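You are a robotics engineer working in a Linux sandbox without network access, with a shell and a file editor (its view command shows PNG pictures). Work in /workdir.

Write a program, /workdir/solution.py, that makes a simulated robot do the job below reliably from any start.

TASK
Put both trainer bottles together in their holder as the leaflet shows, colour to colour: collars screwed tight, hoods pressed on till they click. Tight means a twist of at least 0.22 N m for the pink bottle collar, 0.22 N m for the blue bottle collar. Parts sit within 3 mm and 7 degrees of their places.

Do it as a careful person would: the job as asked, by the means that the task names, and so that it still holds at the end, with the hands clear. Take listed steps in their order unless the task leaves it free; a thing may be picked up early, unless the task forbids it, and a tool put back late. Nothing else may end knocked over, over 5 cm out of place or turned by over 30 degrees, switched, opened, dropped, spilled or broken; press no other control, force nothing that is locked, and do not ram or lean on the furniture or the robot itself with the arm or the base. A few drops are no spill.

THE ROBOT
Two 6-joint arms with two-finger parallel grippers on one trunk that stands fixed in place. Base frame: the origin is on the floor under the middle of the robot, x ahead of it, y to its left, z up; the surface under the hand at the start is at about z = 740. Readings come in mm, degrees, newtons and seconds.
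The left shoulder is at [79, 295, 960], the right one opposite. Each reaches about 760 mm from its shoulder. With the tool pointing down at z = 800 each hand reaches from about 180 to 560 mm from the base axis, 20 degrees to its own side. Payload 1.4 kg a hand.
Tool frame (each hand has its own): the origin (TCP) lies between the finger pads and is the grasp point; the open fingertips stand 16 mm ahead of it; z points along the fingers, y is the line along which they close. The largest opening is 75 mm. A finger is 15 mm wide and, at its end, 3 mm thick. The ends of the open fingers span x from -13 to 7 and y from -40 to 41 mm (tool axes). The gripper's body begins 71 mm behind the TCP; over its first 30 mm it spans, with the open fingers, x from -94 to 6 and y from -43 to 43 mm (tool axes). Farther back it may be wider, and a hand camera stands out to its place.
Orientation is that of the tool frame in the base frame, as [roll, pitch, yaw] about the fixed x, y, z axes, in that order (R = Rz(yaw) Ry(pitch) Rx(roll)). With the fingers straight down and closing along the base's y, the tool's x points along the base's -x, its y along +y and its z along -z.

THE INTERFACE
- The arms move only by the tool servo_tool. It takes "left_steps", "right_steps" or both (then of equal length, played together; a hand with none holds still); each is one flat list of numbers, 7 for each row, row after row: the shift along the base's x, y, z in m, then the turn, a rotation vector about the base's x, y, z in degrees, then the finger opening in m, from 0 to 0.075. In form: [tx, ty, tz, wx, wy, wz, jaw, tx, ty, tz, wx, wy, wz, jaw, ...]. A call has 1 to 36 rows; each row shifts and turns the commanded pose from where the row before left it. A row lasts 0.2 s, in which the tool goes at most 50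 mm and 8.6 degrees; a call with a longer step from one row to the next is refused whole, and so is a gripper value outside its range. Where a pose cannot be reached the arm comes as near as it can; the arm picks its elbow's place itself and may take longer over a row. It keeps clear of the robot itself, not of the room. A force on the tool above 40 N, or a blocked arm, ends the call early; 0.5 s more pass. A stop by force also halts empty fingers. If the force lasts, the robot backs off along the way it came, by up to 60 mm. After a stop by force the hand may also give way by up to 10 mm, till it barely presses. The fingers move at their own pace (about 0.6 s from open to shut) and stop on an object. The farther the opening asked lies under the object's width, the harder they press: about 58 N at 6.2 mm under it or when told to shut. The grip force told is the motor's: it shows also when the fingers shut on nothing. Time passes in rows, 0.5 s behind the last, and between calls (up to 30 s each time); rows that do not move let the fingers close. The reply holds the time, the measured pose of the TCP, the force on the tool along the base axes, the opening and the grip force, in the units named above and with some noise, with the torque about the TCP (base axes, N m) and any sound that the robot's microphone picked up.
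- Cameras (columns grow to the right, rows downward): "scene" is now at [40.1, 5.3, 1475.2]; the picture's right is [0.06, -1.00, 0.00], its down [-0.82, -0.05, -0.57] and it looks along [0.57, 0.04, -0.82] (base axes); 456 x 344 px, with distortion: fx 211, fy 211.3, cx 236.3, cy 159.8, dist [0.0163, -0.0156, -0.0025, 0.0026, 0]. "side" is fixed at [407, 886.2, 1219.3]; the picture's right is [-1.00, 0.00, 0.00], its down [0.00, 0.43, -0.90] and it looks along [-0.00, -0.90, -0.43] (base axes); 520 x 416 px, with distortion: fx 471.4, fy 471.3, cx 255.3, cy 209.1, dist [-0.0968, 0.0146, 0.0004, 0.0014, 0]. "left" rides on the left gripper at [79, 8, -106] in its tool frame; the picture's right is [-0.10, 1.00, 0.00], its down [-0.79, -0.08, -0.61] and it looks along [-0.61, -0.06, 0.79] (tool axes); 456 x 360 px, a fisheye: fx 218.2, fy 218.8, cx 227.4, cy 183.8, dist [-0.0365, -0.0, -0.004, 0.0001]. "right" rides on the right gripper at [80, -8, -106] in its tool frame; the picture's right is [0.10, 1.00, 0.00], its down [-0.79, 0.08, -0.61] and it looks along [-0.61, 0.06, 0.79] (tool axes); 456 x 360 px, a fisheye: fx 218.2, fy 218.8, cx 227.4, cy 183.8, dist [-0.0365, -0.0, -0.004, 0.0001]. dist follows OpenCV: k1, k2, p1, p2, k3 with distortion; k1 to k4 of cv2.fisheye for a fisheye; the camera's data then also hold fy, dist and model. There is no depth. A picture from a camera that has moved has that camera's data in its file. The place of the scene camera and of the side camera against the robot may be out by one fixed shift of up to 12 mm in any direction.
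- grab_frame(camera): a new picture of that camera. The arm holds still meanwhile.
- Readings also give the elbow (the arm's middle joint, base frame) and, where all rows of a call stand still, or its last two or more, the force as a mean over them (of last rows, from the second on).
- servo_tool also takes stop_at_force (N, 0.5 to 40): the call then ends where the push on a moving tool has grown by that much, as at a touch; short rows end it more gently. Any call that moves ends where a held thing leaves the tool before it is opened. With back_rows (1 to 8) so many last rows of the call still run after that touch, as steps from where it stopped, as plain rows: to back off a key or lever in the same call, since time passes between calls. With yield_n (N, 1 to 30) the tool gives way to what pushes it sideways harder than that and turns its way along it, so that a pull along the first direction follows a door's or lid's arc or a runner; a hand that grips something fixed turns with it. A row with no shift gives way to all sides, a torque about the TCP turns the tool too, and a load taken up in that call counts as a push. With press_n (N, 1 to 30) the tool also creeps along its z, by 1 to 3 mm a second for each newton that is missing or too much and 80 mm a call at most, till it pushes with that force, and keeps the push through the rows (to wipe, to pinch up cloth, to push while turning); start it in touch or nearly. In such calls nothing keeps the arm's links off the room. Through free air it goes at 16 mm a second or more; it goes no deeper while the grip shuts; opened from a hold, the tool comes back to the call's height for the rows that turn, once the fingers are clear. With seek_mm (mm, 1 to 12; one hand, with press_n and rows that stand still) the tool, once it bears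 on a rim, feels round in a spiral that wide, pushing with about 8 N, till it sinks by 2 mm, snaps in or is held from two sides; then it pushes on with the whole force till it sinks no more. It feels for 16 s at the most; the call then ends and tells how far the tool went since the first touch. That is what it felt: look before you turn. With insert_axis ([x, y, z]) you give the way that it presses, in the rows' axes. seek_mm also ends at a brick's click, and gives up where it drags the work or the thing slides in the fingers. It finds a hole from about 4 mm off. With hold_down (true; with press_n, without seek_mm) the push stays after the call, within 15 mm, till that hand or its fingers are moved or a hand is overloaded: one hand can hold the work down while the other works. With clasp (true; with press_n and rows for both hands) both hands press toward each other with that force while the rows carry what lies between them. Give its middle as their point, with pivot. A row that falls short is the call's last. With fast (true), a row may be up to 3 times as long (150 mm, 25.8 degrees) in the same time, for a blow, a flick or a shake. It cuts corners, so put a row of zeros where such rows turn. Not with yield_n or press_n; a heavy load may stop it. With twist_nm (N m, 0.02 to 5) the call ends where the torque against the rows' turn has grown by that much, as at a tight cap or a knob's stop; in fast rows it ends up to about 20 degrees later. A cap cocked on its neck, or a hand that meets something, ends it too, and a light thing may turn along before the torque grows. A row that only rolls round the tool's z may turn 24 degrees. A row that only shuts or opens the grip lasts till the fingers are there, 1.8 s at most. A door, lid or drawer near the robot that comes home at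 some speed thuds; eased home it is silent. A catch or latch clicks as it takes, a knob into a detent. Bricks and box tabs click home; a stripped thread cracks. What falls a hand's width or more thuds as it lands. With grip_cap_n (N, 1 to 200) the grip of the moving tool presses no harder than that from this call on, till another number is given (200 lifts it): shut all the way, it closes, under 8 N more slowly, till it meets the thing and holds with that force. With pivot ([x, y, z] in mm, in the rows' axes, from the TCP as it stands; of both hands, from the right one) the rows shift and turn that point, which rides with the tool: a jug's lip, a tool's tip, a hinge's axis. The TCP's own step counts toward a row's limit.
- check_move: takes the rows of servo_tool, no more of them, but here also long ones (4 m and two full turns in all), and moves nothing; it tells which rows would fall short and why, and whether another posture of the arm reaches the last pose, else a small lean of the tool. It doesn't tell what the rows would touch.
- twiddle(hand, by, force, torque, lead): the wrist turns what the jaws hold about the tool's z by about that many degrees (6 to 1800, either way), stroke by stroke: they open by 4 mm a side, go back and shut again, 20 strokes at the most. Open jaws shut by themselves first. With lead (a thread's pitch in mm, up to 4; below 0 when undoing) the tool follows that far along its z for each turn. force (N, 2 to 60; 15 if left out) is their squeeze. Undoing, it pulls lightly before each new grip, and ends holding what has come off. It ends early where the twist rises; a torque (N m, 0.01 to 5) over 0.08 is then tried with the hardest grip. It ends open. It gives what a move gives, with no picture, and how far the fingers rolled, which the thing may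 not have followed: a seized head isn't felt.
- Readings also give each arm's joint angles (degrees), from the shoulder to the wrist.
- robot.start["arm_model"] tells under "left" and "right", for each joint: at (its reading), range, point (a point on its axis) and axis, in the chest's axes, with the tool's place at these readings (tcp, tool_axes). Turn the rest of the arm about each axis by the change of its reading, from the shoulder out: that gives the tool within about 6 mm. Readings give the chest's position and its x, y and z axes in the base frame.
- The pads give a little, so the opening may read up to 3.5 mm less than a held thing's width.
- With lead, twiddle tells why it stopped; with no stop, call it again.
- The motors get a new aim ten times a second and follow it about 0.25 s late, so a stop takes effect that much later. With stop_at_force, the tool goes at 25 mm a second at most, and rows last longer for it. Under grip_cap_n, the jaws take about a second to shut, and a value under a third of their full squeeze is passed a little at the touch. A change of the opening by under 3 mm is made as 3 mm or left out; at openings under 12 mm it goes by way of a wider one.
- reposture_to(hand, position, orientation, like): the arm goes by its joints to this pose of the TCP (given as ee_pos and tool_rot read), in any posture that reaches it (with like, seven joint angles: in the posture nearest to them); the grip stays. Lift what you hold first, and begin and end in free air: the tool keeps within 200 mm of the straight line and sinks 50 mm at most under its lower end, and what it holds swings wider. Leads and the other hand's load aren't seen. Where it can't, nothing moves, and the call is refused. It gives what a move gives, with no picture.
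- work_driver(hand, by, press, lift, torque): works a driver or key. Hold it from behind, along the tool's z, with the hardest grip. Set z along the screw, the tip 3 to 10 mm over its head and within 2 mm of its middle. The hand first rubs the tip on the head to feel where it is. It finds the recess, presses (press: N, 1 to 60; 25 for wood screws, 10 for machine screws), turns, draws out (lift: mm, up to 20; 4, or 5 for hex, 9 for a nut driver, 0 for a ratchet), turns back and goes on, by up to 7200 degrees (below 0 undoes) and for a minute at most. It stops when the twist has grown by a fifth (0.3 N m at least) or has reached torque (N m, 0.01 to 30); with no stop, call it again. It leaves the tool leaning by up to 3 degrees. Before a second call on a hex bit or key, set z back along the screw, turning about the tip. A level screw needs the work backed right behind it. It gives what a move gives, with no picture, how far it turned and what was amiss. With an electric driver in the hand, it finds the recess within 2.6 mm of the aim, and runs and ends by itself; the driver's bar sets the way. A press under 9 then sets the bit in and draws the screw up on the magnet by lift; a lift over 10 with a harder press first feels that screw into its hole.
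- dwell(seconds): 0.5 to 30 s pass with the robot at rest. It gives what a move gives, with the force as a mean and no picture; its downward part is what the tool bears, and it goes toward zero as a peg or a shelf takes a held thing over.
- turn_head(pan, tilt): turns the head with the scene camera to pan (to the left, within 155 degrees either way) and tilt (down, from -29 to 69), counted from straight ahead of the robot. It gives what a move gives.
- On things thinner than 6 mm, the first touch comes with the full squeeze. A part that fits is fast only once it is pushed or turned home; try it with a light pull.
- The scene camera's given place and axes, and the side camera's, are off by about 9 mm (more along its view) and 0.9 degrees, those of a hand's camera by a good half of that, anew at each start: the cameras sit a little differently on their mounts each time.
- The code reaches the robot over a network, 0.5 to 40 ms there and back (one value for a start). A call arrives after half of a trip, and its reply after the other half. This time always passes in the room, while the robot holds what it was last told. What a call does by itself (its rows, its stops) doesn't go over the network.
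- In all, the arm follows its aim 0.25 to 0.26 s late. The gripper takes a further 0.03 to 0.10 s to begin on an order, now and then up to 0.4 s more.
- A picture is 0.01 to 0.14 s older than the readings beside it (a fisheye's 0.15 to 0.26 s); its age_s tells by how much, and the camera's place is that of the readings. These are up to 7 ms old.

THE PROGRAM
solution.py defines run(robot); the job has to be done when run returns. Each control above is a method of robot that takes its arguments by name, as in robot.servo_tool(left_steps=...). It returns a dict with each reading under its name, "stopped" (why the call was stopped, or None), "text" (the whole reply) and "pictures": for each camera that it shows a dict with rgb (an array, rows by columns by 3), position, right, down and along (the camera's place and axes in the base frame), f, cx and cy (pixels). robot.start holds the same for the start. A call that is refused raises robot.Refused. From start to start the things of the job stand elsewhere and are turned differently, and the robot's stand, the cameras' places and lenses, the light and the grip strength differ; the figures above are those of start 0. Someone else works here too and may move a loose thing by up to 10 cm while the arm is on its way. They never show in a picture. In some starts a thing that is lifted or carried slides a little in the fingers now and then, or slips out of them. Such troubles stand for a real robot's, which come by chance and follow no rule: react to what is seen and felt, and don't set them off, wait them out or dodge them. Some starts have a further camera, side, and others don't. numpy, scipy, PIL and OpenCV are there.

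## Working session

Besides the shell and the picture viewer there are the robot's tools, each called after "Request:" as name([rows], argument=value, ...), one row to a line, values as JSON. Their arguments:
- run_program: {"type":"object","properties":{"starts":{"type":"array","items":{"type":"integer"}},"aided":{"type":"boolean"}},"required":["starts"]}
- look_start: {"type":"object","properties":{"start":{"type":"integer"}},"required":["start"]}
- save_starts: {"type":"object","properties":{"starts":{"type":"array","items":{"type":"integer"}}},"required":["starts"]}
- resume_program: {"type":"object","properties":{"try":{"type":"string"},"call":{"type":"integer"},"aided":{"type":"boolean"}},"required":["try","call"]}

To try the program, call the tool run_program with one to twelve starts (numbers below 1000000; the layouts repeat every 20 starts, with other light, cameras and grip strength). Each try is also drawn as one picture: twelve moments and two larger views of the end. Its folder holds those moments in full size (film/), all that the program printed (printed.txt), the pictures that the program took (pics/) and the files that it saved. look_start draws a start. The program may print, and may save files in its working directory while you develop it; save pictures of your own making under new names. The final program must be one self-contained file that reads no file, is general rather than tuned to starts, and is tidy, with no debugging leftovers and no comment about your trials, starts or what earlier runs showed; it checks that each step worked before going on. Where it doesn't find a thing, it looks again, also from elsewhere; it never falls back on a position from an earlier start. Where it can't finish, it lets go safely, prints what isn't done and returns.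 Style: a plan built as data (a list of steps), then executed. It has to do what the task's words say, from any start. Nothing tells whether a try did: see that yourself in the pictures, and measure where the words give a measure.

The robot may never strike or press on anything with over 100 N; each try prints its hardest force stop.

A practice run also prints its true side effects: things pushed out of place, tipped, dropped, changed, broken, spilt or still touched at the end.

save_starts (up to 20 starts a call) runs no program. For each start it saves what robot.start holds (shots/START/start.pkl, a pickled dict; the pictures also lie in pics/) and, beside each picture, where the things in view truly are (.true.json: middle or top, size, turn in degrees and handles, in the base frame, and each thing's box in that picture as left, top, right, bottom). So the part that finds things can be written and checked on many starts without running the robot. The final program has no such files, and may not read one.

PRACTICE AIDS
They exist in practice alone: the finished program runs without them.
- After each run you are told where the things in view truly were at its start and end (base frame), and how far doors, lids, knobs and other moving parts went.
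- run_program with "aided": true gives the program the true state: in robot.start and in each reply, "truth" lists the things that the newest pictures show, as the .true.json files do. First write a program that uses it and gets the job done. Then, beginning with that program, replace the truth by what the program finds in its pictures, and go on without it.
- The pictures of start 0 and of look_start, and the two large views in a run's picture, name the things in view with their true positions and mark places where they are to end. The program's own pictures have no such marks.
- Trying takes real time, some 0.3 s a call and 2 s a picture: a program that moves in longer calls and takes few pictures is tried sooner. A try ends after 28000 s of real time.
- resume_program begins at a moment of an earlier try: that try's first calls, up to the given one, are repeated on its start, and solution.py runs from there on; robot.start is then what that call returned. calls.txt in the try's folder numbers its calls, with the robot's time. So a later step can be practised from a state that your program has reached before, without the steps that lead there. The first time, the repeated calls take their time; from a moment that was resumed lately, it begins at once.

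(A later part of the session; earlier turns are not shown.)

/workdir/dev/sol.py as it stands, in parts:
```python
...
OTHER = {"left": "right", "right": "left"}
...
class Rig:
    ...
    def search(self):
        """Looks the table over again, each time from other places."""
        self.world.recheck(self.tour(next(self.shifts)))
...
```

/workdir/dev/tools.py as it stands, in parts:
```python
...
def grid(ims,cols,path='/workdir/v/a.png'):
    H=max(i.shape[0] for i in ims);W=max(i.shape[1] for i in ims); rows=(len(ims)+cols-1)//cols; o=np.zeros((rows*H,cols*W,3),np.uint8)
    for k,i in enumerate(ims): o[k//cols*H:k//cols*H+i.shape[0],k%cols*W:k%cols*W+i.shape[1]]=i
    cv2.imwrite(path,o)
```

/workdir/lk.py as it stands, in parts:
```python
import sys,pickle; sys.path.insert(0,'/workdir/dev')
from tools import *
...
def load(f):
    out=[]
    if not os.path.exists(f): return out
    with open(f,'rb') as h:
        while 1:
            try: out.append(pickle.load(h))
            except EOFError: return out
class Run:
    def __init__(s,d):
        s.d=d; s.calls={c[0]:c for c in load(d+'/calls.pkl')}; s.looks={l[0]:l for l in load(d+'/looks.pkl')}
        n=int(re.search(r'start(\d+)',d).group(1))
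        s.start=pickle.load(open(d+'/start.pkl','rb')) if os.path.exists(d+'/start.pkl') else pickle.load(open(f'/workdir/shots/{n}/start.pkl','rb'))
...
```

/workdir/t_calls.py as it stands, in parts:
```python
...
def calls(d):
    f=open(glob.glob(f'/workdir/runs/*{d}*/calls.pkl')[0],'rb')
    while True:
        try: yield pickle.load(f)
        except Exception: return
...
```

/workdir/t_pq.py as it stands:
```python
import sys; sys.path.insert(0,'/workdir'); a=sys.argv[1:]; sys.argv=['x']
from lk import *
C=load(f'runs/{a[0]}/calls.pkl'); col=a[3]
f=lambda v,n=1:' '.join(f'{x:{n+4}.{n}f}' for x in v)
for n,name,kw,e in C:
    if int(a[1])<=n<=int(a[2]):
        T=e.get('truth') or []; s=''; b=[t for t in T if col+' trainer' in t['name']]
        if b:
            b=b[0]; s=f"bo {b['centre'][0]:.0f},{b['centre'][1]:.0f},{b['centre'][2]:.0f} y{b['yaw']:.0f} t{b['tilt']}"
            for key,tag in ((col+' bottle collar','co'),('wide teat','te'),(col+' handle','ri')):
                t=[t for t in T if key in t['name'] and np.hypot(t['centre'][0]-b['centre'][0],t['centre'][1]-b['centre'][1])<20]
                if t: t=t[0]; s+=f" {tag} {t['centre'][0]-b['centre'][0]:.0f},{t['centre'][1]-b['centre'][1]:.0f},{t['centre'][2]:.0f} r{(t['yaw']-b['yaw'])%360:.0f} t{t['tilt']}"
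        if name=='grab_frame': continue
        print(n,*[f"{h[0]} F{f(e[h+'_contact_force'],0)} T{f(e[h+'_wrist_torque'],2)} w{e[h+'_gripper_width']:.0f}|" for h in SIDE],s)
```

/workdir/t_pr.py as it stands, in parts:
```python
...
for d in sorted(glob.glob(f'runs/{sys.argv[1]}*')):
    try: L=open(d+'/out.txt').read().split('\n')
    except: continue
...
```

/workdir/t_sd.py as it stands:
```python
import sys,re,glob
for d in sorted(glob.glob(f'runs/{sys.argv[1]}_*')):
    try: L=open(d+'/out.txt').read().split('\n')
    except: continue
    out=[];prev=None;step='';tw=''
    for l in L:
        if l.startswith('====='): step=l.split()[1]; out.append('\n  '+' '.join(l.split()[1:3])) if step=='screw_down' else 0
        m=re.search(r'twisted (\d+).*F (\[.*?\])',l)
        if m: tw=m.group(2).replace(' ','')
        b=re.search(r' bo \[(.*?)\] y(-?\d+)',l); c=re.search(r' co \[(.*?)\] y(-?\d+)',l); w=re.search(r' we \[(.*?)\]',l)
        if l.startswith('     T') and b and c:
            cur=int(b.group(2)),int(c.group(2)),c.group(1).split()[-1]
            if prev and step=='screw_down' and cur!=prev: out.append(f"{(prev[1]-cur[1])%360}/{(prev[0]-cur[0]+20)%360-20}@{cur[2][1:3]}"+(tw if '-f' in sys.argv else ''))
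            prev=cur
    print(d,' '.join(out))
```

```bash
cd /workdir && cat > t_pw.py <<'E'
import sys,re,glob; sys.path.insert(0,'/workdir'); a=sys.argv[1:]; sys.argv=['x']
from lk import *
for k in a[1:]:
    d=f'runs/{a[0]}_start{k}'; C={c[0]:c for c in load(d+'/calls.pkl')}
    for l in open(d+'/out.txt').read().split('\n'):
        if l.startswith('  probe'):
            v=eval(l[l.index('['):l.rindex(']')+1]); w=l.split(); h=w[2]; o=OTHER[h]
            print(k,w[1],v[0][0]); r0=v[0][3][0]
            print('   T ',' '.join(f"{x[1]*100:5.0f}" for x in v))
            print('   rel',' '.join(f"{(r0-x[3][0]+180)%360-180:5d}" for x in v))
            print('   wh',' '.join(f"{C[x[0]][3].get(o+'_gripper_width',0):5.1f}" for x in v))
            print('   wt',' '.join(f"{C[x[0]][3].get(h+'_gripper_width',0):5.1f}" for x in v))
            print('   gh',' '.join(f"{C[x[0]][3].get(o+'_grip_force',0):5.1f}" for x in v))
E
python3 t_pw.py 016 86 88 | cut -c1-120
```

```text
86 std 342
   T      2     4    40    27    35    26     8    17     9     7    17    11    14    17    11    17
   rel     0     0    -1     1     2     3     5     7     8    10    11    13    14    16    17    18
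   wh   0.0  52.8  52.8  52.8  52.8  52.8  50.4  50.4  50.4  50.4  50.4  50.4  50.4  50.4  50.4  50.4
   wt   0.0  50.4  50.4  50.4  50.4  50.4  50.4  50.4  50.4  50.4  50.4  50.4  50.4  50.4  50.4  50.4
   gh   0.0  33.2  33.2  33.0  33.2  34.0  32.7  31.4  32.4  32.0  32.5  31.7  32.9  32.1  32.5  32.3
86 std 364
   T     -4     9    33    43    52    43    48    44    43    42    41    45    43    46    47    59
   rel     0     0    -1     0     1     2     3     5     7     8     9    11    12    13    14    16
   wh   0.0  52.8  52.8  52.8  52.8  52.8  52.8  52.8  52.8  52.8  52.8  52.8  52.8  52.8  52.8  52.8
   wt   0.0  50.4  50.4  50.4  50.4  50.4  50.4  50.4  50.4  50.4  50.4  50.4  50.4  50.4  50.4  50.7
   gh   0.0  35.8  35.8  36.2  35.8  36.1  35.3  36.2  35.9  35.4  35.6  35.5  36.0  36.1  35.5  35.6
86 std 387
   T      5     9    33    53
   rel     0     0     0    -1
   wh   0.0  52.8  52.8  52.8
   wt   0.0  51.0  51.0  51.0
   gh   0.0  35.4  35.6  35.6
86 light 398
   T      8     8    40    64    81
   rel     0     0    -1     0     0
   wh   0.0  52.8  52.8  52.8  52.8
   wt   0.0  51.0  51.0  51.0  51.0
   gh   0.0  35.8  35.5  35.9  35.7
86 undo 409
   T      8     5   -10   -34   -50   -42   -56   -51   -65   -65   -79   -82   -87   -73   -64   -61
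   rel     0     0     0    -1     0     0    -1    -1    -2    -2    -2    -2    -3    -3    -4    -5
   wh   0.0  52.8  52.8  52.8  52.8  52.8  52.8  52.8  52.8  52.8  52.8  52.8  52.8  52.5  52.5  52.2
   wt   0.0  50.7  50.7  50.7  50.7  50.4  50.4  50.4  50.1  50.1  50.1  49.8  49.8  49.8  49.8  49.8
   gh   0.0  35.3  35.9  35.8  35.3  35.8  35.7  35.9  36.1  36.1  35.7  35.8  35.6  34.8  33.2  32.4
86 undo 432
   T      0     6   -21   -42   -56   -50   -53   -76   -86   -89   -97   -96   -85   -75   -65   -67
   rel     0     1     0     1     0     1     0     0     0    -1    -1    -2    -3    -3    -3    -4
   wh   0.0  52.2  52.2  52.2  52.2  51.9  51.6  51.6  51.6  51.6  51.6  51.6  51.6  51.6  51.6  51.6
   wt   0.0  51.0  51.0  51.0  51.0  51.0  51.0  51.0  51.0  51.0  51.0  51.0  51.0  51.0  51.0  51.0
   gh   0.0  32.7  33.2  33.1  32.9  31.2  29.8  29.2  28.7  33.5  33.3  32.6  32.6  32.7  33.7  32.9
86 redo 455
   T      5     6    28    48    62    71
   rel     0     0     0     1     1     2
   wh   0.0  51.6  51.6  51.6  51.6  51.6
   wt   0.0  50.4  50.4  50.4  50.4  50.4
   gh   0.0  33.6  33.1  33.3  33.7  33.3
86 redo 468
   T      7     5    43    66    75
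   rel     0     0     0     0     1
   wh   0.0  51.6  51.6  51.6  51.6
   wt   0.0  50.4  50.1  50.1  50.4
   gh   0.0  33.0  33.0  33.6  33.7
86 heavy 480
   T      5     6     9     8     4    -1     7     6     9     7    10    13     2    10     7    13
   rel     0     0     1     3     4     6     7     8    10    11    13    14    15    17    18    20
   wh   0.0  49.2  49.2  49.2  49.2  49.2  49.2  49.2  49.2  49.2  49.2  49.2  49.2  49.2  49.2  49.2
   wt   0.0  50.1  50.1  50.1  50.1  50.1  50.1  50.1  50.1  50.1  50.1  50.1  50.1  50.1  50.1  50.1
   gh   0.0  31.2  30.9  30.9  31.2  31.0  31.2  30.9  31.5  31.1  31.0  30.7  31.0  31.1  30.8  30.8
86 light 503
   T     -0     9    41    65    85
   rel     0     0     0     0     0
   wh   0.0  51.6  51.6  51.6  51.6
   wt   0.0  50.7  50.7  50.7  50.7
   gh   0.0  34.2  34.0  34.4  34.0
88 std 301
   T      5     6    28    42    39    52    47    46    54
   rel     0     0     0     0     0     0     1     1     1
   wh   0.0  50.1  52.4  52.4  52.4  52.4  52.4  52.4  52.4
   wt   0.0  51.0  51.0  51.0  51.0  50.7  50.7  50.7  50.7
   gh   0.0  29.6  31.1  31.4  31.3  31.1  31.1  31.2  30.9
88 std 317
   T     10     1     8    -2    10    13    12     7    13    10    10     9    19    19     4    12
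   rel     0     0     0     2     3     5     6     8     9    11    12    14    15    17    18    19
   wh   0.0  49.8  49.8  49.8  49.8  49.8  49.8  49.8  49.8  49.8  49.8  49.8  49.8  49.8  49.8  49.8
   wt   0.0  51.0  51.0  51.0  51.0  51.0  51.0  51.0  51.0  51.0  51.0  51.0  51.0  51.0  51.0  51.0
   gh   0.0  28.9  29.9  29.5  28.4  28.9  29.4  29.6  29.3  28.8  29.4  29.3  29.2  29.6  29.9  28.7
88 std 341
   T      6     9    24    48    62
   rel     0     0    -1     0     0
   wh   0.0  52.1  52.1  52.1  52.1
   wt   0.0  50.4  50.4  50.4  50.4
   gh   0.0  30.6  31.2  30.8  30.8
88 std 353
   T      5     1    20     6    11     5     8    27    48    60
   rel     0     1     1     4     5     6     8     7     7     8
   wh   0.0  52.1  50.1  50.1  50.1  50.1  50.1  49.8  49.8  49.8
   wt   0.0  50.4  50.4  50.4  50.4  50.4  50.4  50.4  50.4  50.4
   gh   0.0  31.2  28.5  28.8  28.4  28.7  28.6  28.8  28.8  27.9
88 heavy 370
   T      4     6    34    57    59    61    58    51    55    57    65    63    71    82
   rel     0     1     0     0     0     1     1     1     1     1     0     0     0     0
   wh   0.0  49.8  49.8  49.8  49.8  49.8  49.8  49.8  49.8  49.8  49.8  49.8  49.8  49.8
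   wt   0.0  51.0  51.0  51.0  51.0  51.0  50.7  50.7  50.7  50.4  50.4  50.1  50.1  50.1
   gh   0.0  28.4  28.2  27.4  28.1  28.1  27.7  27.7  27.8  28.0  28.0  27.4  28.6  27.3
88 light 390
   T      4     3    19    52    73    72    66    66    53    60    62    65    80
   rel     0     0     0     0     1     0     0     0     0     0     0     0     1
   wh   0.0  52.1  52.1  52.1  52.1  52.1  52.1  52.1  52.1  52.1  52.1  52.1  52.1
   wt   0.0  51.0  51.0  51.0  51.0  51.0  51.0  50.7  50.7  50.4  50.4  50.1  50.1
   gh   0.0  34.3  34.8  34.2  34.6  34.5  34.0  33.9  34.2  34.5  35.1  34.2  34.3
88 undo 410
   T      6     9   -16   -32   -33   -34   -26   -33   -10    -7    -8    -6   -14    -9   -12   -10
   rel     0     0     0     0     1     1     0     0    -4    -5    -6    -8    -9   -10   -11   -13
   wh   0.0  52.1  52.1  52.1  52.1  52.1  52.1  52.1  50.1  50.1  50.1  50.1  50.1  50.1  50.1  50.1
   wt   0.0  51.0  51.0  51.0  50.7  50.7  50.4  50.4  50.4  50.4  50.4  50.4  50.4  50.4  50.4  50.4
   gh   0.0  33.9  34.1  34.2  34.2  34.4  34.7  34.8  27.6  28.0  28.4  28.9  28.1  28.8  27.9  27.8
88 undo 434
   T     -4     3    -6    -9   -14    -5   -14    -9    -9   -13   -10   -10   -15   -13    -9    -7
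   rel     0     0    -1    -2    -3    -5    -6    -8    -9   -10   -12   -12   -15   -16   -17   -18
   wh   0.0  49.8  50.1  49.8  49.8  49.8  49.8  49.8  50.1  50.1  49.8  49.8  50.1  49.8  49.8  49.8
   wt   0.0  50.4  50.4  50.4  50.4  50.4  50.4  50.4  50.4  50.4  50.4  50.4  50.4  50.4  50.4  50.4
   gh   0.0  28.3  28.3  28.3  28.1  28.1  27.5  27.8  28.5  27.4  28.1  28.0  28.0  27.7  27.6  26.8
88 redo 459
   T     -2    -8     9     7     8     4     7     9    12    12     8    12    16    11     5     6
   rel     0     0     0     2     3     5     6     7     9    10    11    13    14    16    17    18
   wh   0.0  52.1  49.8  49.8  49.8  49.8  49.8  49.8  49.8  49.8  49.8  49.8  49.8  49.8  49.8  49.8
   wt   0.0  50.4  50.4  50.4  50.4  50.4  50.4  50.4  50.4  50.4  50.4  50.4  50.4  50.4  50.4  50.4
   gh   0.0  34.3  27.9  28.0  27.6  27.8  28.4  27.9  28.0  27.6  27.8  27.3  27.8  27.3  27.7  27.7
88 redo 482
   T     10    -0    13     5    16     3     7     8     6     6     4    19    37    68
   rel     0     0     0     2     3     5     6     8     9    10    12    13    13    14
   wh   0.0  51.8  49.8  49.8  49.8  49.8  49.8  49.8  49.8  49.8  49.8  49.8  49.8  49.8
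   wt   0.0  50.4  50.4  50.4  50.4  50.4  50.4  50.4  50.4  50.4  50.4  50.4  50.4  50.4
   gh   0.0  34.4  28.1  27.4  27.6  27.8  27.4  27.7  27.8  27.3  28.0  27.5  27.5  27.9
88 redo 504
   T     -0    -4    24    43    61    48    32    46    57    63    78
   rel     0     1     0     0     1     1     1     1     1     0     0
   wh   0.0  51.8  49.8  49.8  49.8  49.8  49.8  49.8  49.8  49.8  49.8
   wt   0.0  51.0  51.0  51.0  51.0  50.7  50.4  50.4  50.4  50.1  50.1
   gh   0.0  34.1  28.1  28.0  27.8  28.1  27.5  26.9  27.9  28.1  28.8
```

```bash
cd /workdir && ls runs/016_start88 runs/016_start88/film; ls runs/016_start88/pics | head -5; grep -n "state\|probe" runs/016_start88/out.txt | cut -c1-60
```

```text
runs/016_start88:
calls.pkl
calls.txt
film
film.png
looks.pkl
out.txt
pics
printed.txt
solution.py
start.pkl
state_fit_blue_bottle.pkl
state_fit_blue_collar.pkl
state_fit_blue_ring.pkl
state_fit_blue_straw.pkl
state_fit_blue_teat.pkl
state_fit_pink_bottle.pkl
state_screw_down_blue_collar.pkl
state_survey.pkl
state_tighten_blue_collar.pkl
state_wrung.pkl

runs/016_start88/film:
00_0s.png
01_26s.png
02_49s.png
03_86s.png
04_115s.png
05_144s.png
06_181s.png
07_226s.png
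08_289s.png
09_400s.png
10_494s.png
11_606s.png
000_left.json
000_left.png
000_right.json
000_right.png
000_scene.json
1:#### state survey call 18 t=16.1
36:#### state fit_pink_bottle call 47 t=50.4
57:#### state fit_blue_bottle call 76 t=80.5
78:#### state fit_blue_ring call 105 t=110.4
101:#### state fit_blue_straw call 136 t=139.6
125:#### state fit_blue_teat call 165 t=166.5
151:#### state fit_blue_collar call 200 t=204.7
188:#### state screw_down_blue_collar call 266 t=301.4
209:  probe std right [(301, 0.05, 0.05, (345, 59, 36), [-0.
216:  probe std right [(317, 0.1, 0.1, (343, 59, 36), [0.2, 
223:  probe std right [(341, 0.06, -0.0, (323, 60, 36), [1.5
230:  probe std right [(353, 0.05, 0.06, (324, 61, 37), [0.0
232:#### state wrung call 363 t=419.4
238:  probe heavy right [(370, 0.04, 0.04, (317, 61, 38), [0
245:  probe light right [(390, 0.04, 0.05, (317, 61, 38), [0
252:  probe undo right [(410, 0.06, 0.07, (317, 60, 38), [-0
259:  probe undo right [(434, -0.04, -0.07, (330, 62, 39), [
266:  probe redo right [(459, -0.02, 0.0, (348, 62, 40), [0.
273:  probe redo right [(482, 0.1, 0.08, (330, 62, 40), [0.2
280:  probe redo right [(504, -0.0, 0.04, (317, 62, 42), [-2
286:#### state tighten_blue_collar call 520 t=598.2
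```

View /workdir/runs/016_start88/film.png

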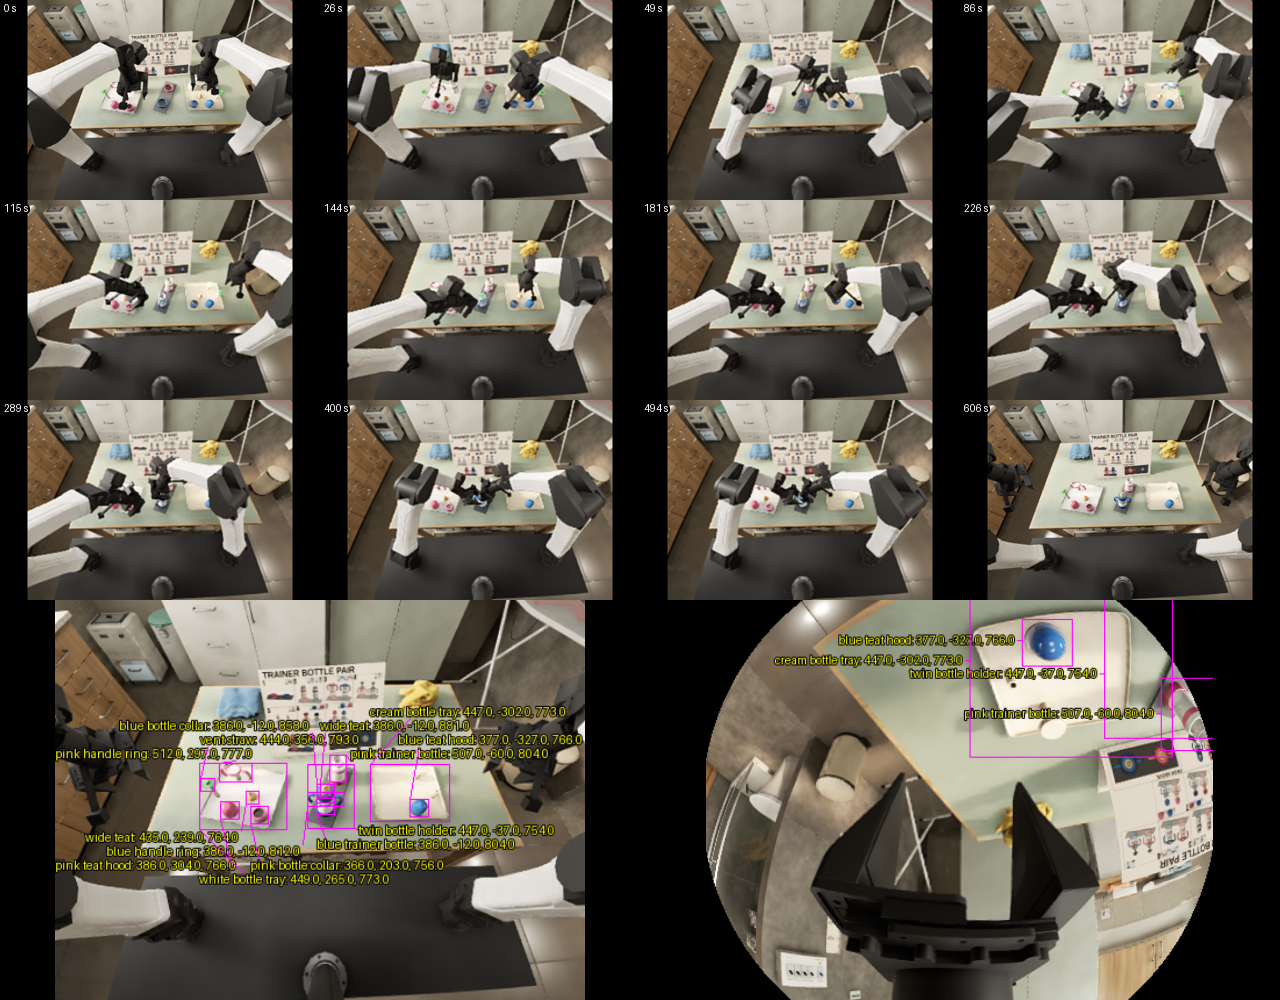

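```bash
cd /workdir && cat > t_pic.py <<'E'
import sys; sys.path.insert(0,'/workdir'); a=sys.argv[1:]; sys.argv=['x']
from lk import *
ims=[]; R={}
for x in a:
    d,n=x.split(':'); C=R.get(d) or R.setdefault(d,{c[0]:c for c in load(f'runs/{d}/calls.pkl')})
    im=cv2.imdecode(C[int(n)][3]['png'],1)[:,:,::-1][60:330,70:390]; im=np.ascontiguousarray(cv2.resize(im,None,fx=2.2,fy=2.2,interpolation=cv2.INTER_CUBIC))
    im=(255*(im/255.)**.6).astype(np.uint8)
    cv2.putText(im,x+C[int(n)][2]['camera'],(5,20),0,.7,(0,0,255),2); ims.append(im)
grid(ims,2)
E
grep -n "grab" runs/016_start88/calls.txt | awk -F: '$1>280 && $1<335' | cut -c1-80; python3 t_pq.py 016_start88 283 296 blue
```

```text
284:284 328.0 s grab_frame
285:285 328.0 s grab_frame
289:289 340.6 s grab_frame
291:291 341.9 s grab_frame
293:293 343.7 s grab_frame
295:295 345.6 s grab_frame
297:297 346.8 s grab_frame
299:299 348.5 s grab_frame
301:301 350.4 s grab_frame
310:310 360.9 s grab_frame
314:314 364.6 s grab_frame
317:317 367.6 s grab_frame
333:333 387.8 s grab_frame
283 l F   0   -0   -0 T -0.02  -0.03   0.01 w75| r F  -2   -3   -1 T  0.03   0.00   0.02 w68| bo 388,-11,804 y40 t0 co 0,0,858 r345 t0 te 0,-1,881 r59 t0 ri 0,0,812 r36 t0
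286 l F   0   -1   -0 T  0.00   0.00   0.04 w75| r F   1   -1   -1 T  0.04  -0.01  -0.02 w68| bo 388,-11,804 y40 t0 co 0,0,858 r345 t0 te 0,-1,881 r59 t0 ri 0,0,812 r36 t0
287 l F   0   -0   -0 T  0.02  -0.05   0.04 w75| r F  -0   -0    2 T -0.03  -0.03  -0.04 w68| bo 388,-11,804 y40 t0 co 0,0,858 r345 t0 te 0,-1,881 r59 t0 ri 0,0,812 r36 t0
288 l F  -1    0    0 T  0.03  -0.05  -0.02 w68| r F  -0    1    1 T  0.01   0.01   0.00 w68| bo 388,-11,804 y40 t0 co 0,0,858 r345 t0 te 0,-1,881 r59 t0 ri 0,0,812 r36 t0
290 l F  -3    2    1 T -0.02  -0.02  -0.03 w68| r F  -1    0   -1 T -0.04  -0.02   0.02 w68| bo 388,-11,804 y40 t0 co 0,0,858 r345 t0 te 0,-1,881 r59 t0 ri 0,0,812 r36 t0
292 l F  -0    1    1 T -0.01   0.03   0.02 w68| r F  -0   -1   -0 T -0.03   0.04  -0.03 w68| bo 388,-11,804 y40 t0 co 0,0,858 r345 t0 te 0,-1,881 r59 t0 ri 0,0,812 r36 t0
294 l F  -1    1    1 T  0.03   0.05  -0.01 w52| r F   0    0    0 T -0.05   0.02  -0.06 w68| bo 388,-11,804 y40 t0 co -1,0,858 r345 t0 te -1,-1,881 r59 t0 ri -1,0,813 r36 t0
296 l F  -1   -0    2 T  0.02   0.03   0.01 w52| r F   1    0    1 T  0.00   0.00   0.01 w68| bo 388,-11,804 y40 t0 co -1,0,858 r345 t0 te -1,-1,881 r59 t0 ri -1,0,813 r36 t0
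```

```bash
cd /workdir && python3 t_pic.py 016_start88:293 016_start88:299 016_start88:310 016_start88:333
```

```text
(no output)
```

View /workdir/v/a.png

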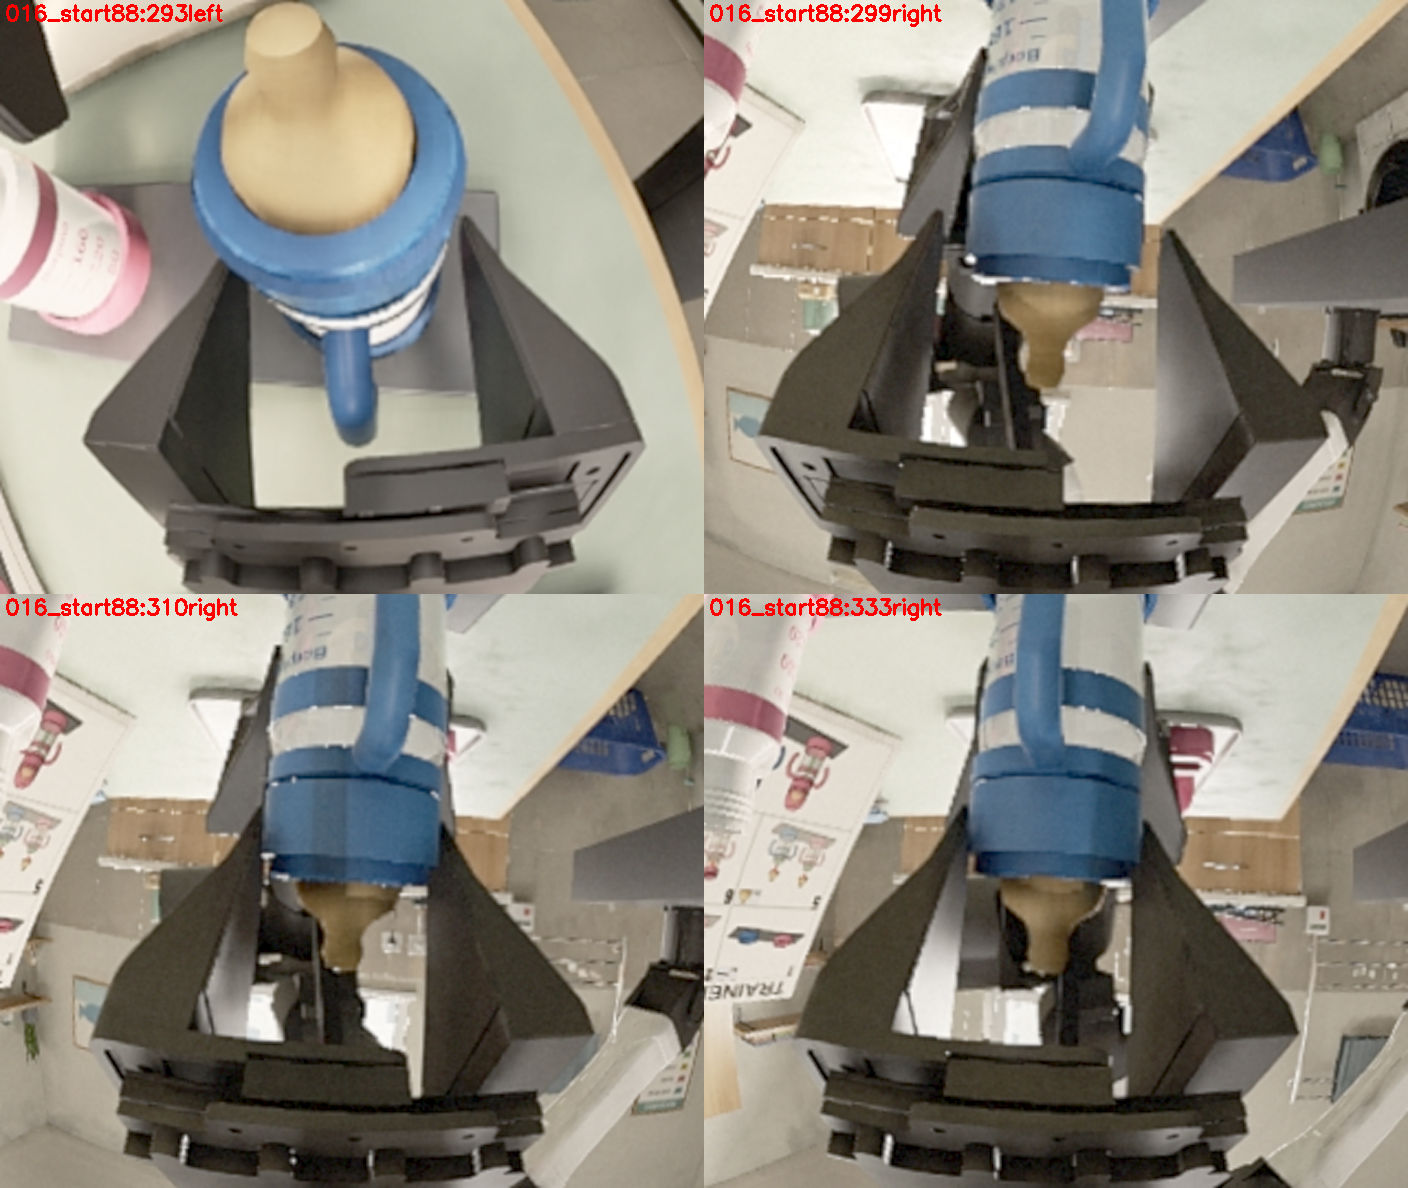

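```bash
cd /workdir && cat > t_pw2.py <<'E'
import sys,re,glob; sys.path.insert(0,'/workdir'); a=sys.argv[1:]; sys.argv=['x']
from lk import *
for d in sorted(glob.glob(f'runs/{a[0]}_*')):
    C={c[0]:c for c in load(d+'/calls.pkl')}; L=open(d+'/out.txt').read().split('\n')
    print(d[-2:],'bottle grips',[re.search(r' w (\S+) g (\S+)',l).groups() for l in L if 'fingers' in l and ' 0 20' in l][:3])
    for l in L:
        if l.startswith('  probe'):
            v=eval(l[l.index('['):l.rindex(']')+1]); w=l.split(); h=w[2]; o=OTHER[h]
            W=[C[x[0]][3][o+'_gripper_width'] for x in v[1:]]
            s=''.join('_' if x<50.7 else '#' for x in W)
            print(f"   {w[1]:5s} {s:15s} w {min(W):.1f}-{max(W):.1f} Fz turn {np.mean([x[4][2] for x in v[2:]]):5.1f} hold {np.mean([x[5][2] for x in v[2:]]):5.1f}  T {np.mean([abs(x[1]) for x in v[3:]]):.2f} rel {v[0][3][0]}->{v[-1][3][0]}")
E
python3 t_pw2.py 016
```

```text
84 bottle grips [('50.6', '17.8'), ('50.9', '18.9'), ('50.9', '19.8')]
   std   ############### w 51.8-52.3 Fz turn   5.3 hold   0.5  T 0.23 rel 119->112
   std   ####            w 51.6-51.8 Fz turn   4.3 hold  -0.4  T 0.50 rel 112->110
   std   ######          w 51.6-51.6 Fz turn   5.0 hold  -0.0  T 0.51 rel 110->109
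   undo  ############### w 51.6-51.6 Fz turn   2.8 hold  -0.1  T 0.45 rel 108->110
   undo  ############### w 51.6-51.6 Fz turn   2.8 hold   0.2  T 0.43 rel 110->111
   redo  #######         w 51.6-51.6 Fz turn   5.5 hold  -0.1  T 0.50 rel 111->107
   redo  ###########     w 51.6-51.6 Fz turn   4.6 hold   0.6  T 0.52 rel 108->105
   heavy ##############  w 51.6-51.8 Fz turn  15.1 hold   0.8  T 0.38 rel 104->105
   light ##########      w 51.8-51.8 Fz turn  -0.4 hold   1.4  T 0.55 rel 105->104
85 bottle grips [('51.3', '15.8'), ('50.1', '17.0'), ('50.6', '17.2')]
   std   ###_##          w 49.2-52.0 Fz turn   5.5 hold   0.5  T 0.32 rel 311->308
   std   ######          w 51.3-51.8 Fz turn   6.4 hold   0.8  T 0.43 rel 308->306
   heavy #######         w 51.3-51.5 Fz turn  19.6 hold   0.4  T 0.69 rel 306->307
   light ####            w 51.5-51.5 Fz turn   0.3 hold   0.9  T 0.68 rel 306->307
   undo  ######          w 51.5-51.5 Fz turn   0.9 hold   0.2  T 0.69 rel 307->307
   undo  ######          w 51.5-51.5 Fz turn   2.6 hold   0.2  T 0.70 rel 306->307
   redo  ######          w 51.1-51.5 Fz turn   5.9 hold   0.4  T 0.48 rel 307->306
   redo  #####           w 51.5-51.5 Fz turn   5.2 hold  -0.1  T 0.66 rel 306->305
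86 bottle grips [('51.6', '16.1'), ('51.9', '15.9'), ('51.0', '15.7')]
   std   #####__________ w 50.4-52.8 Fz turn   5.8 hold  -0.0  T 0.17 rel 342->324
   std   ############### w 52.8-52.8 Fz turn   5.9 hold   0.3  T 0.46 rel 323->307
   std   ###             w 52.8-52.8 Fz turn   5.9 hold  -0.0  T 0.53 rel 307->308
   light ####            w 52.8-52.8 Fz turn  -0.6 hold   1.0  T 0.73 rel 307->307
   undo  ############### w 52.2-52.8 Fz turn   2.8 hold   0.4  T 0.62 rel 307->312
   undo  ############### w 51.6-52.2 Fz turn   2.6 hold   0.3  T 0.72 rel 312->316
   redo  #####           w 51.6-51.6 Fz turn   5.6 hold  -0.1  T 0.60 rel 316->314
   redo  ####            w 51.6-51.6 Fz turn   4.7 hold   0.3  T 0.71 rel 314->313
   heavy _______________ w 49.2-49.2 Fz turn  17.3 hold   0.2  T 0.07 rel 313->293
   light ####            w 51.6-51.6 Fz turn   0.5 hold   0.7  T 0.75 rel 293->293
87 bottle grips [('49.9', '16.2'), ('51.2', '16.9'), ('50.9', '17.2')]
   std   ####            w 52.5-52.8 Fz turn   6.6 hold  -0.5  T 0.53 rel 15->15
   std   #####           w 52.8-52.8 Fz turn   6.8 hold  -0.3  T 0.51 rel 15->15
   undo  ########        w 52.8-52.8 Fz turn   2.0 hold   0.3  T 0.66 rel 15->17
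   undo  ############### w 52.8-52.8 Fz turn   2.5 hold   0.4  T 0.51 rel 17->33
   redo  ######          w 52.8-52.8 Fz turn   6.6 hold   0.5  T 0.52 rel 34->31
   redo  ######          w 52.8-52.8 Fz turn   6.9 hold   0.1  T 0.56 rel 32->30
   heavy ############### w 52.5-52.8 Fz turn  18.8 hold  -0.1  T 0.64 rel 30->28
   light #####           w 52.2-52.2 Fz turn   0.4 hold   0.7  T 0.60 rel 27->28
88 bottle grips [('50.4', '17.3'), ('51.2', '18.1'), ('50.4', '19.2')]
   std   _#######        w 50.1-52.4 Fz turn   5.3 hold  -0.2  T 0.47 rel 345->344
   std   _______________ w 49.8-49.8 Fz turn   5.6 hold   1.3  T 0.11 rel 343->324
   std   ####            w 52.1-52.1 Fz turn   7.2 hold   0.3  T 0.55 rel 323->323
   std   #________       w 49.8-52.1 Fz turn   5.5 hold   0.7  T 0.24 rel 324->316
   heavy _____________   w 49.8-49.8 Fz turn  16.1 hold   1.5  T 0.62 rel 317->317
   light ############    w 52.1-52.1 Fz turn   0.2 hold   0.6  T 0.65 rel 317->316
   undo  #######________ w 50.1-52.1 Fz turn   2.6 hold   0.2  T 0.18 rel 317->330
   undo  _______________ w 49.8-50.1 Fz turn   2.9 hold   0.7  T 0.11 rel 330->348
   redo  #______________ w 49.8-52.1 Fz turn   5.5 hold   0.4  T 0.09 rel 348->330
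   redo  #____________   w 49.8-51.8 Fz turn   5.5 hold   0.1  T 0.16 rel 330->316
   redo  #_________      w 49.8-51.8 Fz turn   5.5 hold   0.1  T 0.54 rel 317->317
89 bottle grips [('49.9', '16.9'), ('51.1', '16.6'), ('51.1', '19.1')]
   std   ############### w 53.0-53.0 Fz turn   5.5 hold   1.1  T 0.38 rel 248->240
   std   ###             w 53.0-53.0 Fz turn   4.3 hold  -0.1  T 0.52 rel 241->240
   std   ####            w 53.0-53.0 Fz turn   4.6 hold   0.1  T 0.56 rel 240->240
   light #####           w 53.0-53.0 Fz turn   0.0 hold   1.2  T 0.68 rel 240->240
   undo  #########       w 53.0-53.0 Fz turn   2.4 hold   0.8  T 0.74 rel 240->242
   undo  ############### w 52.3-53.0 Fz turn   2.7 hold   0.7  T 0.68 rel 242->246
   redo  #############   w 52.3-52.3 Fz turn   5.5 hold   0.2  T 0.58 rel 246->240
   redo  #############   w 52.3-52.3 Fz turn   5.4 hold   0.2  T 0.52 rel 240->238
   heavy __############# w 49.9-52.6 Fz turn  17.2 hold   0.3  T 0.33 rel 238->237
   light ####            w 52.6-52.6 Fz turn  -0.4 hold  -0.3  T 0.68 rel 237->237
90 bottle grips [('50.5', '16.1'), ('51.5', '15.5'), ('50.8', '16.5')]
   std   #######         w 52.8-52.8 Fz turn   6.3 hold   0.4  T 0.52 rel 156->154
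   std   ########        w 52.8-52.8 Fz turn   5.3 hold   1.2  T 0.40 rel 153->151
   undo  ############### w 52.8-52.8 Fz turn   2.7 hold   0.5  T 0.49 rel 152->156
   undo  ############### w 52.8-52.8 Fz turn   2.1 hold   0.8  T 0.78 rel 155->164
   redo  ############### w 52.1-52.8 Fz turn   5.6 hold   0.3  T 0.45 rel 163->153
   redo  ########        w 51.8-52.1 Fz turn   5.4 hold   0.3  T 0.52 rel 152->150
   redo  ######          w 51.8-51.8 Fz turn   5.6 hold   0.4  T 0.60 rel 149->148
   heavy ##########      w 51.5-51.8 Fz turn  17.0 hold   0.9  T 0.59 rel 148->148
   light ####            w 51.8-51.8 Fz turn   0.9 hold   0.1  T 0.68 rel 149->148
91 bottle grips [('50.8', '17.6'), ('51.1', '18.7'), ('51.1', '19.6')]
   std   ####            w 52.7-52.7 Fz turn   5.4 hold  -0.1  T 0.45 rel 21->21
   std   #####           w 52.7-52.7 Fz turn   4.7 hold   0.0  T 0.51 rel 22->21
   heavy ############### w 51.5-52.7 Fz turn  16.7 hold   0.2  T 0.42 rel 22->21
   light ############### w 52.7-52.9 Fz turn   0.1 hold   0.4  T 0.50 rel 21->21
   undo  ############### w 52.2-52.9 Fz turn   2.9 hold   0.6  T 0.58 rel 21->26
   undo  ############### w 51.5-52.0 Fz turn   2.6 hold   1.3  T 0.59 rel 26->32
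   redo  #######         w 51.5-51.5 Fz turn   4.8 hold   0.1  T 0.52 rel 32->31
   redo  ######          w 51.5-51.5 Fz turn   5.3 hold  -0.2  T 0.53 rel 30->28
92 bottle grips [('50.5', '16.7'), ('51.5', '16.7'), ('51.2', '16.3')]
   std   ####            w 52.5-52.5 Fz turn   5.9 hold   0.6  T 0.49 rel 243->243
   std   ###             w 52.5-52.5 Fz turn   5.6 hold  -0.4  T 0.63 rel 243->243
   light ####            w 52.5-52.5 Fz turn   0.5 hold   0.2  T 0.82 rel 242->242
   undo  ############### w 52.1-52.5 Fz turn   2.7 hold  -0.0  T 0.64 rel 243->253
   undo  ############### w 51.8-51.8 Fz turn   2.5 hold   0.1  T 0.66 rel 254->268
   redo  ############### w 50.8-51.8 Fz turn   5.5 hold   0.4  T 0.59 rel 269->267
   redo  ####            w 50.8-51.8 Fz turn   4.4 hold   0.8  T 0.62 rel 267->266
   heavy ############### w 50.8-51.8 Fz turn  16.7 hold   0.2  T 0.53 rel 267->263
   light ####            w 51.8-51.8 Fz turn   0.4 hold   0.7  T 0.83 rel 263->263
93 bottle grips [('51.5', '17.2'), ('50.4', '19.3'), ('50.4', '20.6')]
   std   #####           w 52.9-52.9 Fz turn   5.2 hold  -0.1  T 0.45 rel 285->283
   std   #####           w 52.9-52.9 Fz turn   4.4 hold   0.4  T 0.58 rel 283->282
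   undo  #########       w 52.9-52.9 Fz turn   1.7 hold  -0.0  T 0.72 rel 282->285
   undo  ############### w 52.9-52.9 Fz turn   2.7 hold   0.1  T 0.79 rel 285->295
   redo  ############### w 52.9-52.9 Fz turn   5.8 hold   0.2  T 0.42 rel 295->282
   redo  ############### w 52.7-52.9 Fz turn   5.7 hold   0.5  T 0.57 rel 282->269
   redo  ############### w 52.2-52.7 Fz turn   5.8 hold   0.7  T 0.49 rel 269->263
   redo  #########       w 51.8-52.2 Fz turn   5.7 hold   0.9  T 0.59 rel 262->260
   redo  #######         w 51.8-51.8 Fz turn   5.4 hold   0.7  T 0.59 rel 260->259
   heavy ##########      w 51.3-51.8 Fz turn  17.7 hold   1.1  T 0.48 rel 259->259
   light #######         w 51.8-51.8 Fz turn  -0.1 hold   0.6  T 0.60 rel 259->258
94 bottle grips [('51.0', '17.9'), ('51.0', '16.3'), ('51.1', '15.9')]
   std   ###########     w 52.2-52.2 Fz turn   5.4 hold   0.8  T 0.36 rel 276->266
   std   ######          w 52.2-52.2 Fz turn   5.1 hold   0.5  T 0.46 rel 266->263
   heavy ######          w 50.9-52.2 Fz turn  16.6 hold   0.4  T 0.55 rel 262->262
   light #####           w 52.2-52.2 Fz turn   1.0 hold   0.7  T 0.66 rel 263->263
   undo  ############### w 51.1-52.2 Fz turn   2.5 hold  -0.0  T 0.63 rel 263->267
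   undo  ###########     w 51.1-51.3 Fz turn   2.5 hold   0.2  T 0.75 rel 267->270
   redo  #####           w 51.3-51.3 Fz turn   5.0 hold  -0.1  T 0.52 rel 270->270
   redo  ############### w 51.1-51.3 Fz turn   4.9 hold   0.7  T 0.52 rel 270->258
   redo  #####           w 51.1-51.1 Fz turn   5.1 hold  -0.1  T 0.61 rel 259->258
95 bottle grips [('51.8', '16.0'), ('51.5', '16.6'), ('50.5', '16.6')]
   std   #####           w 52.1-52.1 Fz turn   5.8 hold  -0.1  T 0.53 rel 196->196
   std   #####           w 51.8-52.1 Fz turn   5.5 hold  -0.1  T 0.49 rel 196->195
   light ######          w 51.8-51.8 Fz turn   0.4 hold   0.1  T 0.63 rel 196->195
   undo  ############### w 51.8-51.8 Fz turn   2.7 hold  -0.1  T 0.77 rel 196->202
   undo  ############    w 51.8-51.8 Fz turn   2.7 hold   0.0  T 0.77 rel 203->209
   redo  ############### w 51.8-51.8 Fz turn   5.8 hold   0.2  T 0.44 rel 210->195
   redo  ######          w 51.8-51.8 Fz turn   5.1 hold  -0.0  T 0.58 rel 195->195
   redo  #######         w 51.8-51.8 Fz turn   5.0 hold  -0.1  T 0.56 rel 195->194
   heavy ############    w 51.5-51.8 Fz turn  17.3 hold  -0.0  T 0.52 rel 194->194
   light #########       w 51.8-51.8 Fz turn   0.6 hold   0.5  T 0.55 rel 194->194
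```

```bash
cd /workdir && cat > t_pz.py <<'E'
import sys,re,glob; sys.path.insert(0,'/workdir'); a=sys.argv[1:]; sys.argv=['x']
from lk import *
from collections import defaultdict
for d in sorted(glob.glob(f'runs/{a[0]}_*')):
    C=load(d+'/calls.pkl'); L=open(d+'/out.txt').read().split('\n')
    t=[l for l in L if l.startswith('===== tighten')][0].split(); col=t[2]; n0=int(t[5])
    h=[l for l in L if l.startswith('  probe')][0].split()[2]; o=OTHER[h]
    G=defaultdict(list)
    for n,name,kw,e in C:
        if n<n0-30 or name=='grab_frame': continue
        T=e.get('truth') or []; b=[t for t in T if col+' trainer' in t['name']]
        if not b: continue
        b=b[0]; z=[]
        for key in (col+' handle',col+' bottle collar','wide teat','vent straw'):
            t=[t for t in T if key in t['name'] and np.hypot(t['centre'][0]-b['centre'][0],t['centre'][1]-b['centre'][1])<20]
            z.append(t[0]['centre'][2]-b['centre'][2] if t else np.nan)
        wo,wh=e[o+'_gripper_width'],e[h+'_gripper_width']
        hold=e[o+'_grip_force']>5 and 805<e[o+'_ee_pos'][2]<835; 
        if wh>60 and (hold or wo>60): G['none' if not hold else 'stiff' if wo>50.7 else 'soft'].append(z+[b['centre'][2]])
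    print(d[-2:],*[f"{k} n{len(v)} {np.round(np.nanmean(v,0),2).tolist()}" for k,v in G.items()])
E
python3 t_pz.py 016 2>/dev/null; python3 t_sd.py 016 | head -60
```

```text
84 none n22 [8.0, 53.0, 77.0, 19.14, 804.0] stiff n27 [8.63, 53.59, 76.81, 19.78, 804.22]
85 none n21 [8.0, 54.0, 77.0, 20.0, 804.0] stiff n27 [8.48, 53.89, 77.37, 19.74, 804.44]
86 none n25 [8.0, 53.16, 77.0, 19.4, 804.0] stiff n31 [8.74, 53.74, 76.87, 19.81, 804.19]
87 none n19 [8.0, 54.0, 77.0, 20.0, 804.0] stiff n25 [8.8, 54.0, 77.2, 19.88, 804.0]
88 none n23 [8.0, 54.13, 77.0, 20.0, 804.0] stiff n27 [8.96, 54.0, 77.63, 20.0, 804.0] soft n11 [8.09, 54.0, 77.0, 19.09, 803.0]
89 none n23 [8.0, 53.04, 77.0, 19.17, 804.0] stiff n42 [8.9, 53.74, 76.98, 19.9, 804.02]
90 none n22 [8.0, 53.0, 77.0, 19.14, 804.0] stiff n33 [8.33, 53.06, 76.94, 19.39, 804.0]
91 none n19 [8.0, 53.0, 77.0, 19.16, 804.0] stiff n27 [8.85, 53.74, 76.89, 19.89, 804.3]
92 none n25 [8.0, 53.16, 77.0, 20.0, 804.0] stiff n31 [8.81, 53.87, 76.94, 19.9, 804.06]
93 none n25 [8.0, 53.12, 77.0, 19.24, 804.0]
94 none n22 [8.0, 53.14, 77.0, 19.27, 804.0] stiff n36 [8.83, 53.83, 76.97, 19.86, 804.03]
95 none n22 [8.0, 53.09, 77.0, 19.32, 804.0] stiff n34 [8.71, 53.65, 76.88, 19.71, 804.29]
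runs/016_start84 
  screw_down pink 150/3@61 149/2@60 149/4@59 149/6@58 149/38@57 148/93@57 149/145@57
runs/016_start85 
  screw_down pink 149/6@61 150/4@60 150/6@59 149/4@58 151/34@58 150/114@58
runs/016_start86 
  screw_down pink 129/3@62 129/3@61 130/2@60 129/3@58 130/7@58 130/44@57 127/117@57
runs/016_start87 
  screw_down blue 149/4@61 150/9@60 149/4@59 149/4@58 149/92@58 149/136@58
runs/016_start88 
  screw_down blue 150/3@61 149/4@60 149/3@59 149/10@58 149/107@58
runs/016_start89 
  screw_down blue 109/2@62 109/2@61 109/2@60 109/2@59 108/3@58 109/5@58 108/32@57 109/64@57 109/90@57
runs/016_start90 
  screw_down pink 150/7@61 149/2@60 150/3@59 149/5@58 150/35@57 149/98@57 149/134@57
runs/016_start91 
  screw_down pink 149/5@62 149/14@60 150/9@59 149/7@58 149/19@57 149/101@57 150/122@57
runs/016_start92 
  screw_down pink 129/4@62 129/4@61 130/5@60 129/3@59 130/8@58 129/39@57 130/109@57
runs/016_start93 
  screw_down blue 150/4@61 151/4@60 149/6@59 150/5@58 149/27@57 150/112@57
runs/016_start94 
  screw_down blue 151/4@61 149/2@60 150/5@59 150/4@58 149/44@57 149/113@57
runs/016_start95 
  screw_down blue 149/4@61 150/2@60 149/4@59 150/3@58 149/22@57 149/116@57
```

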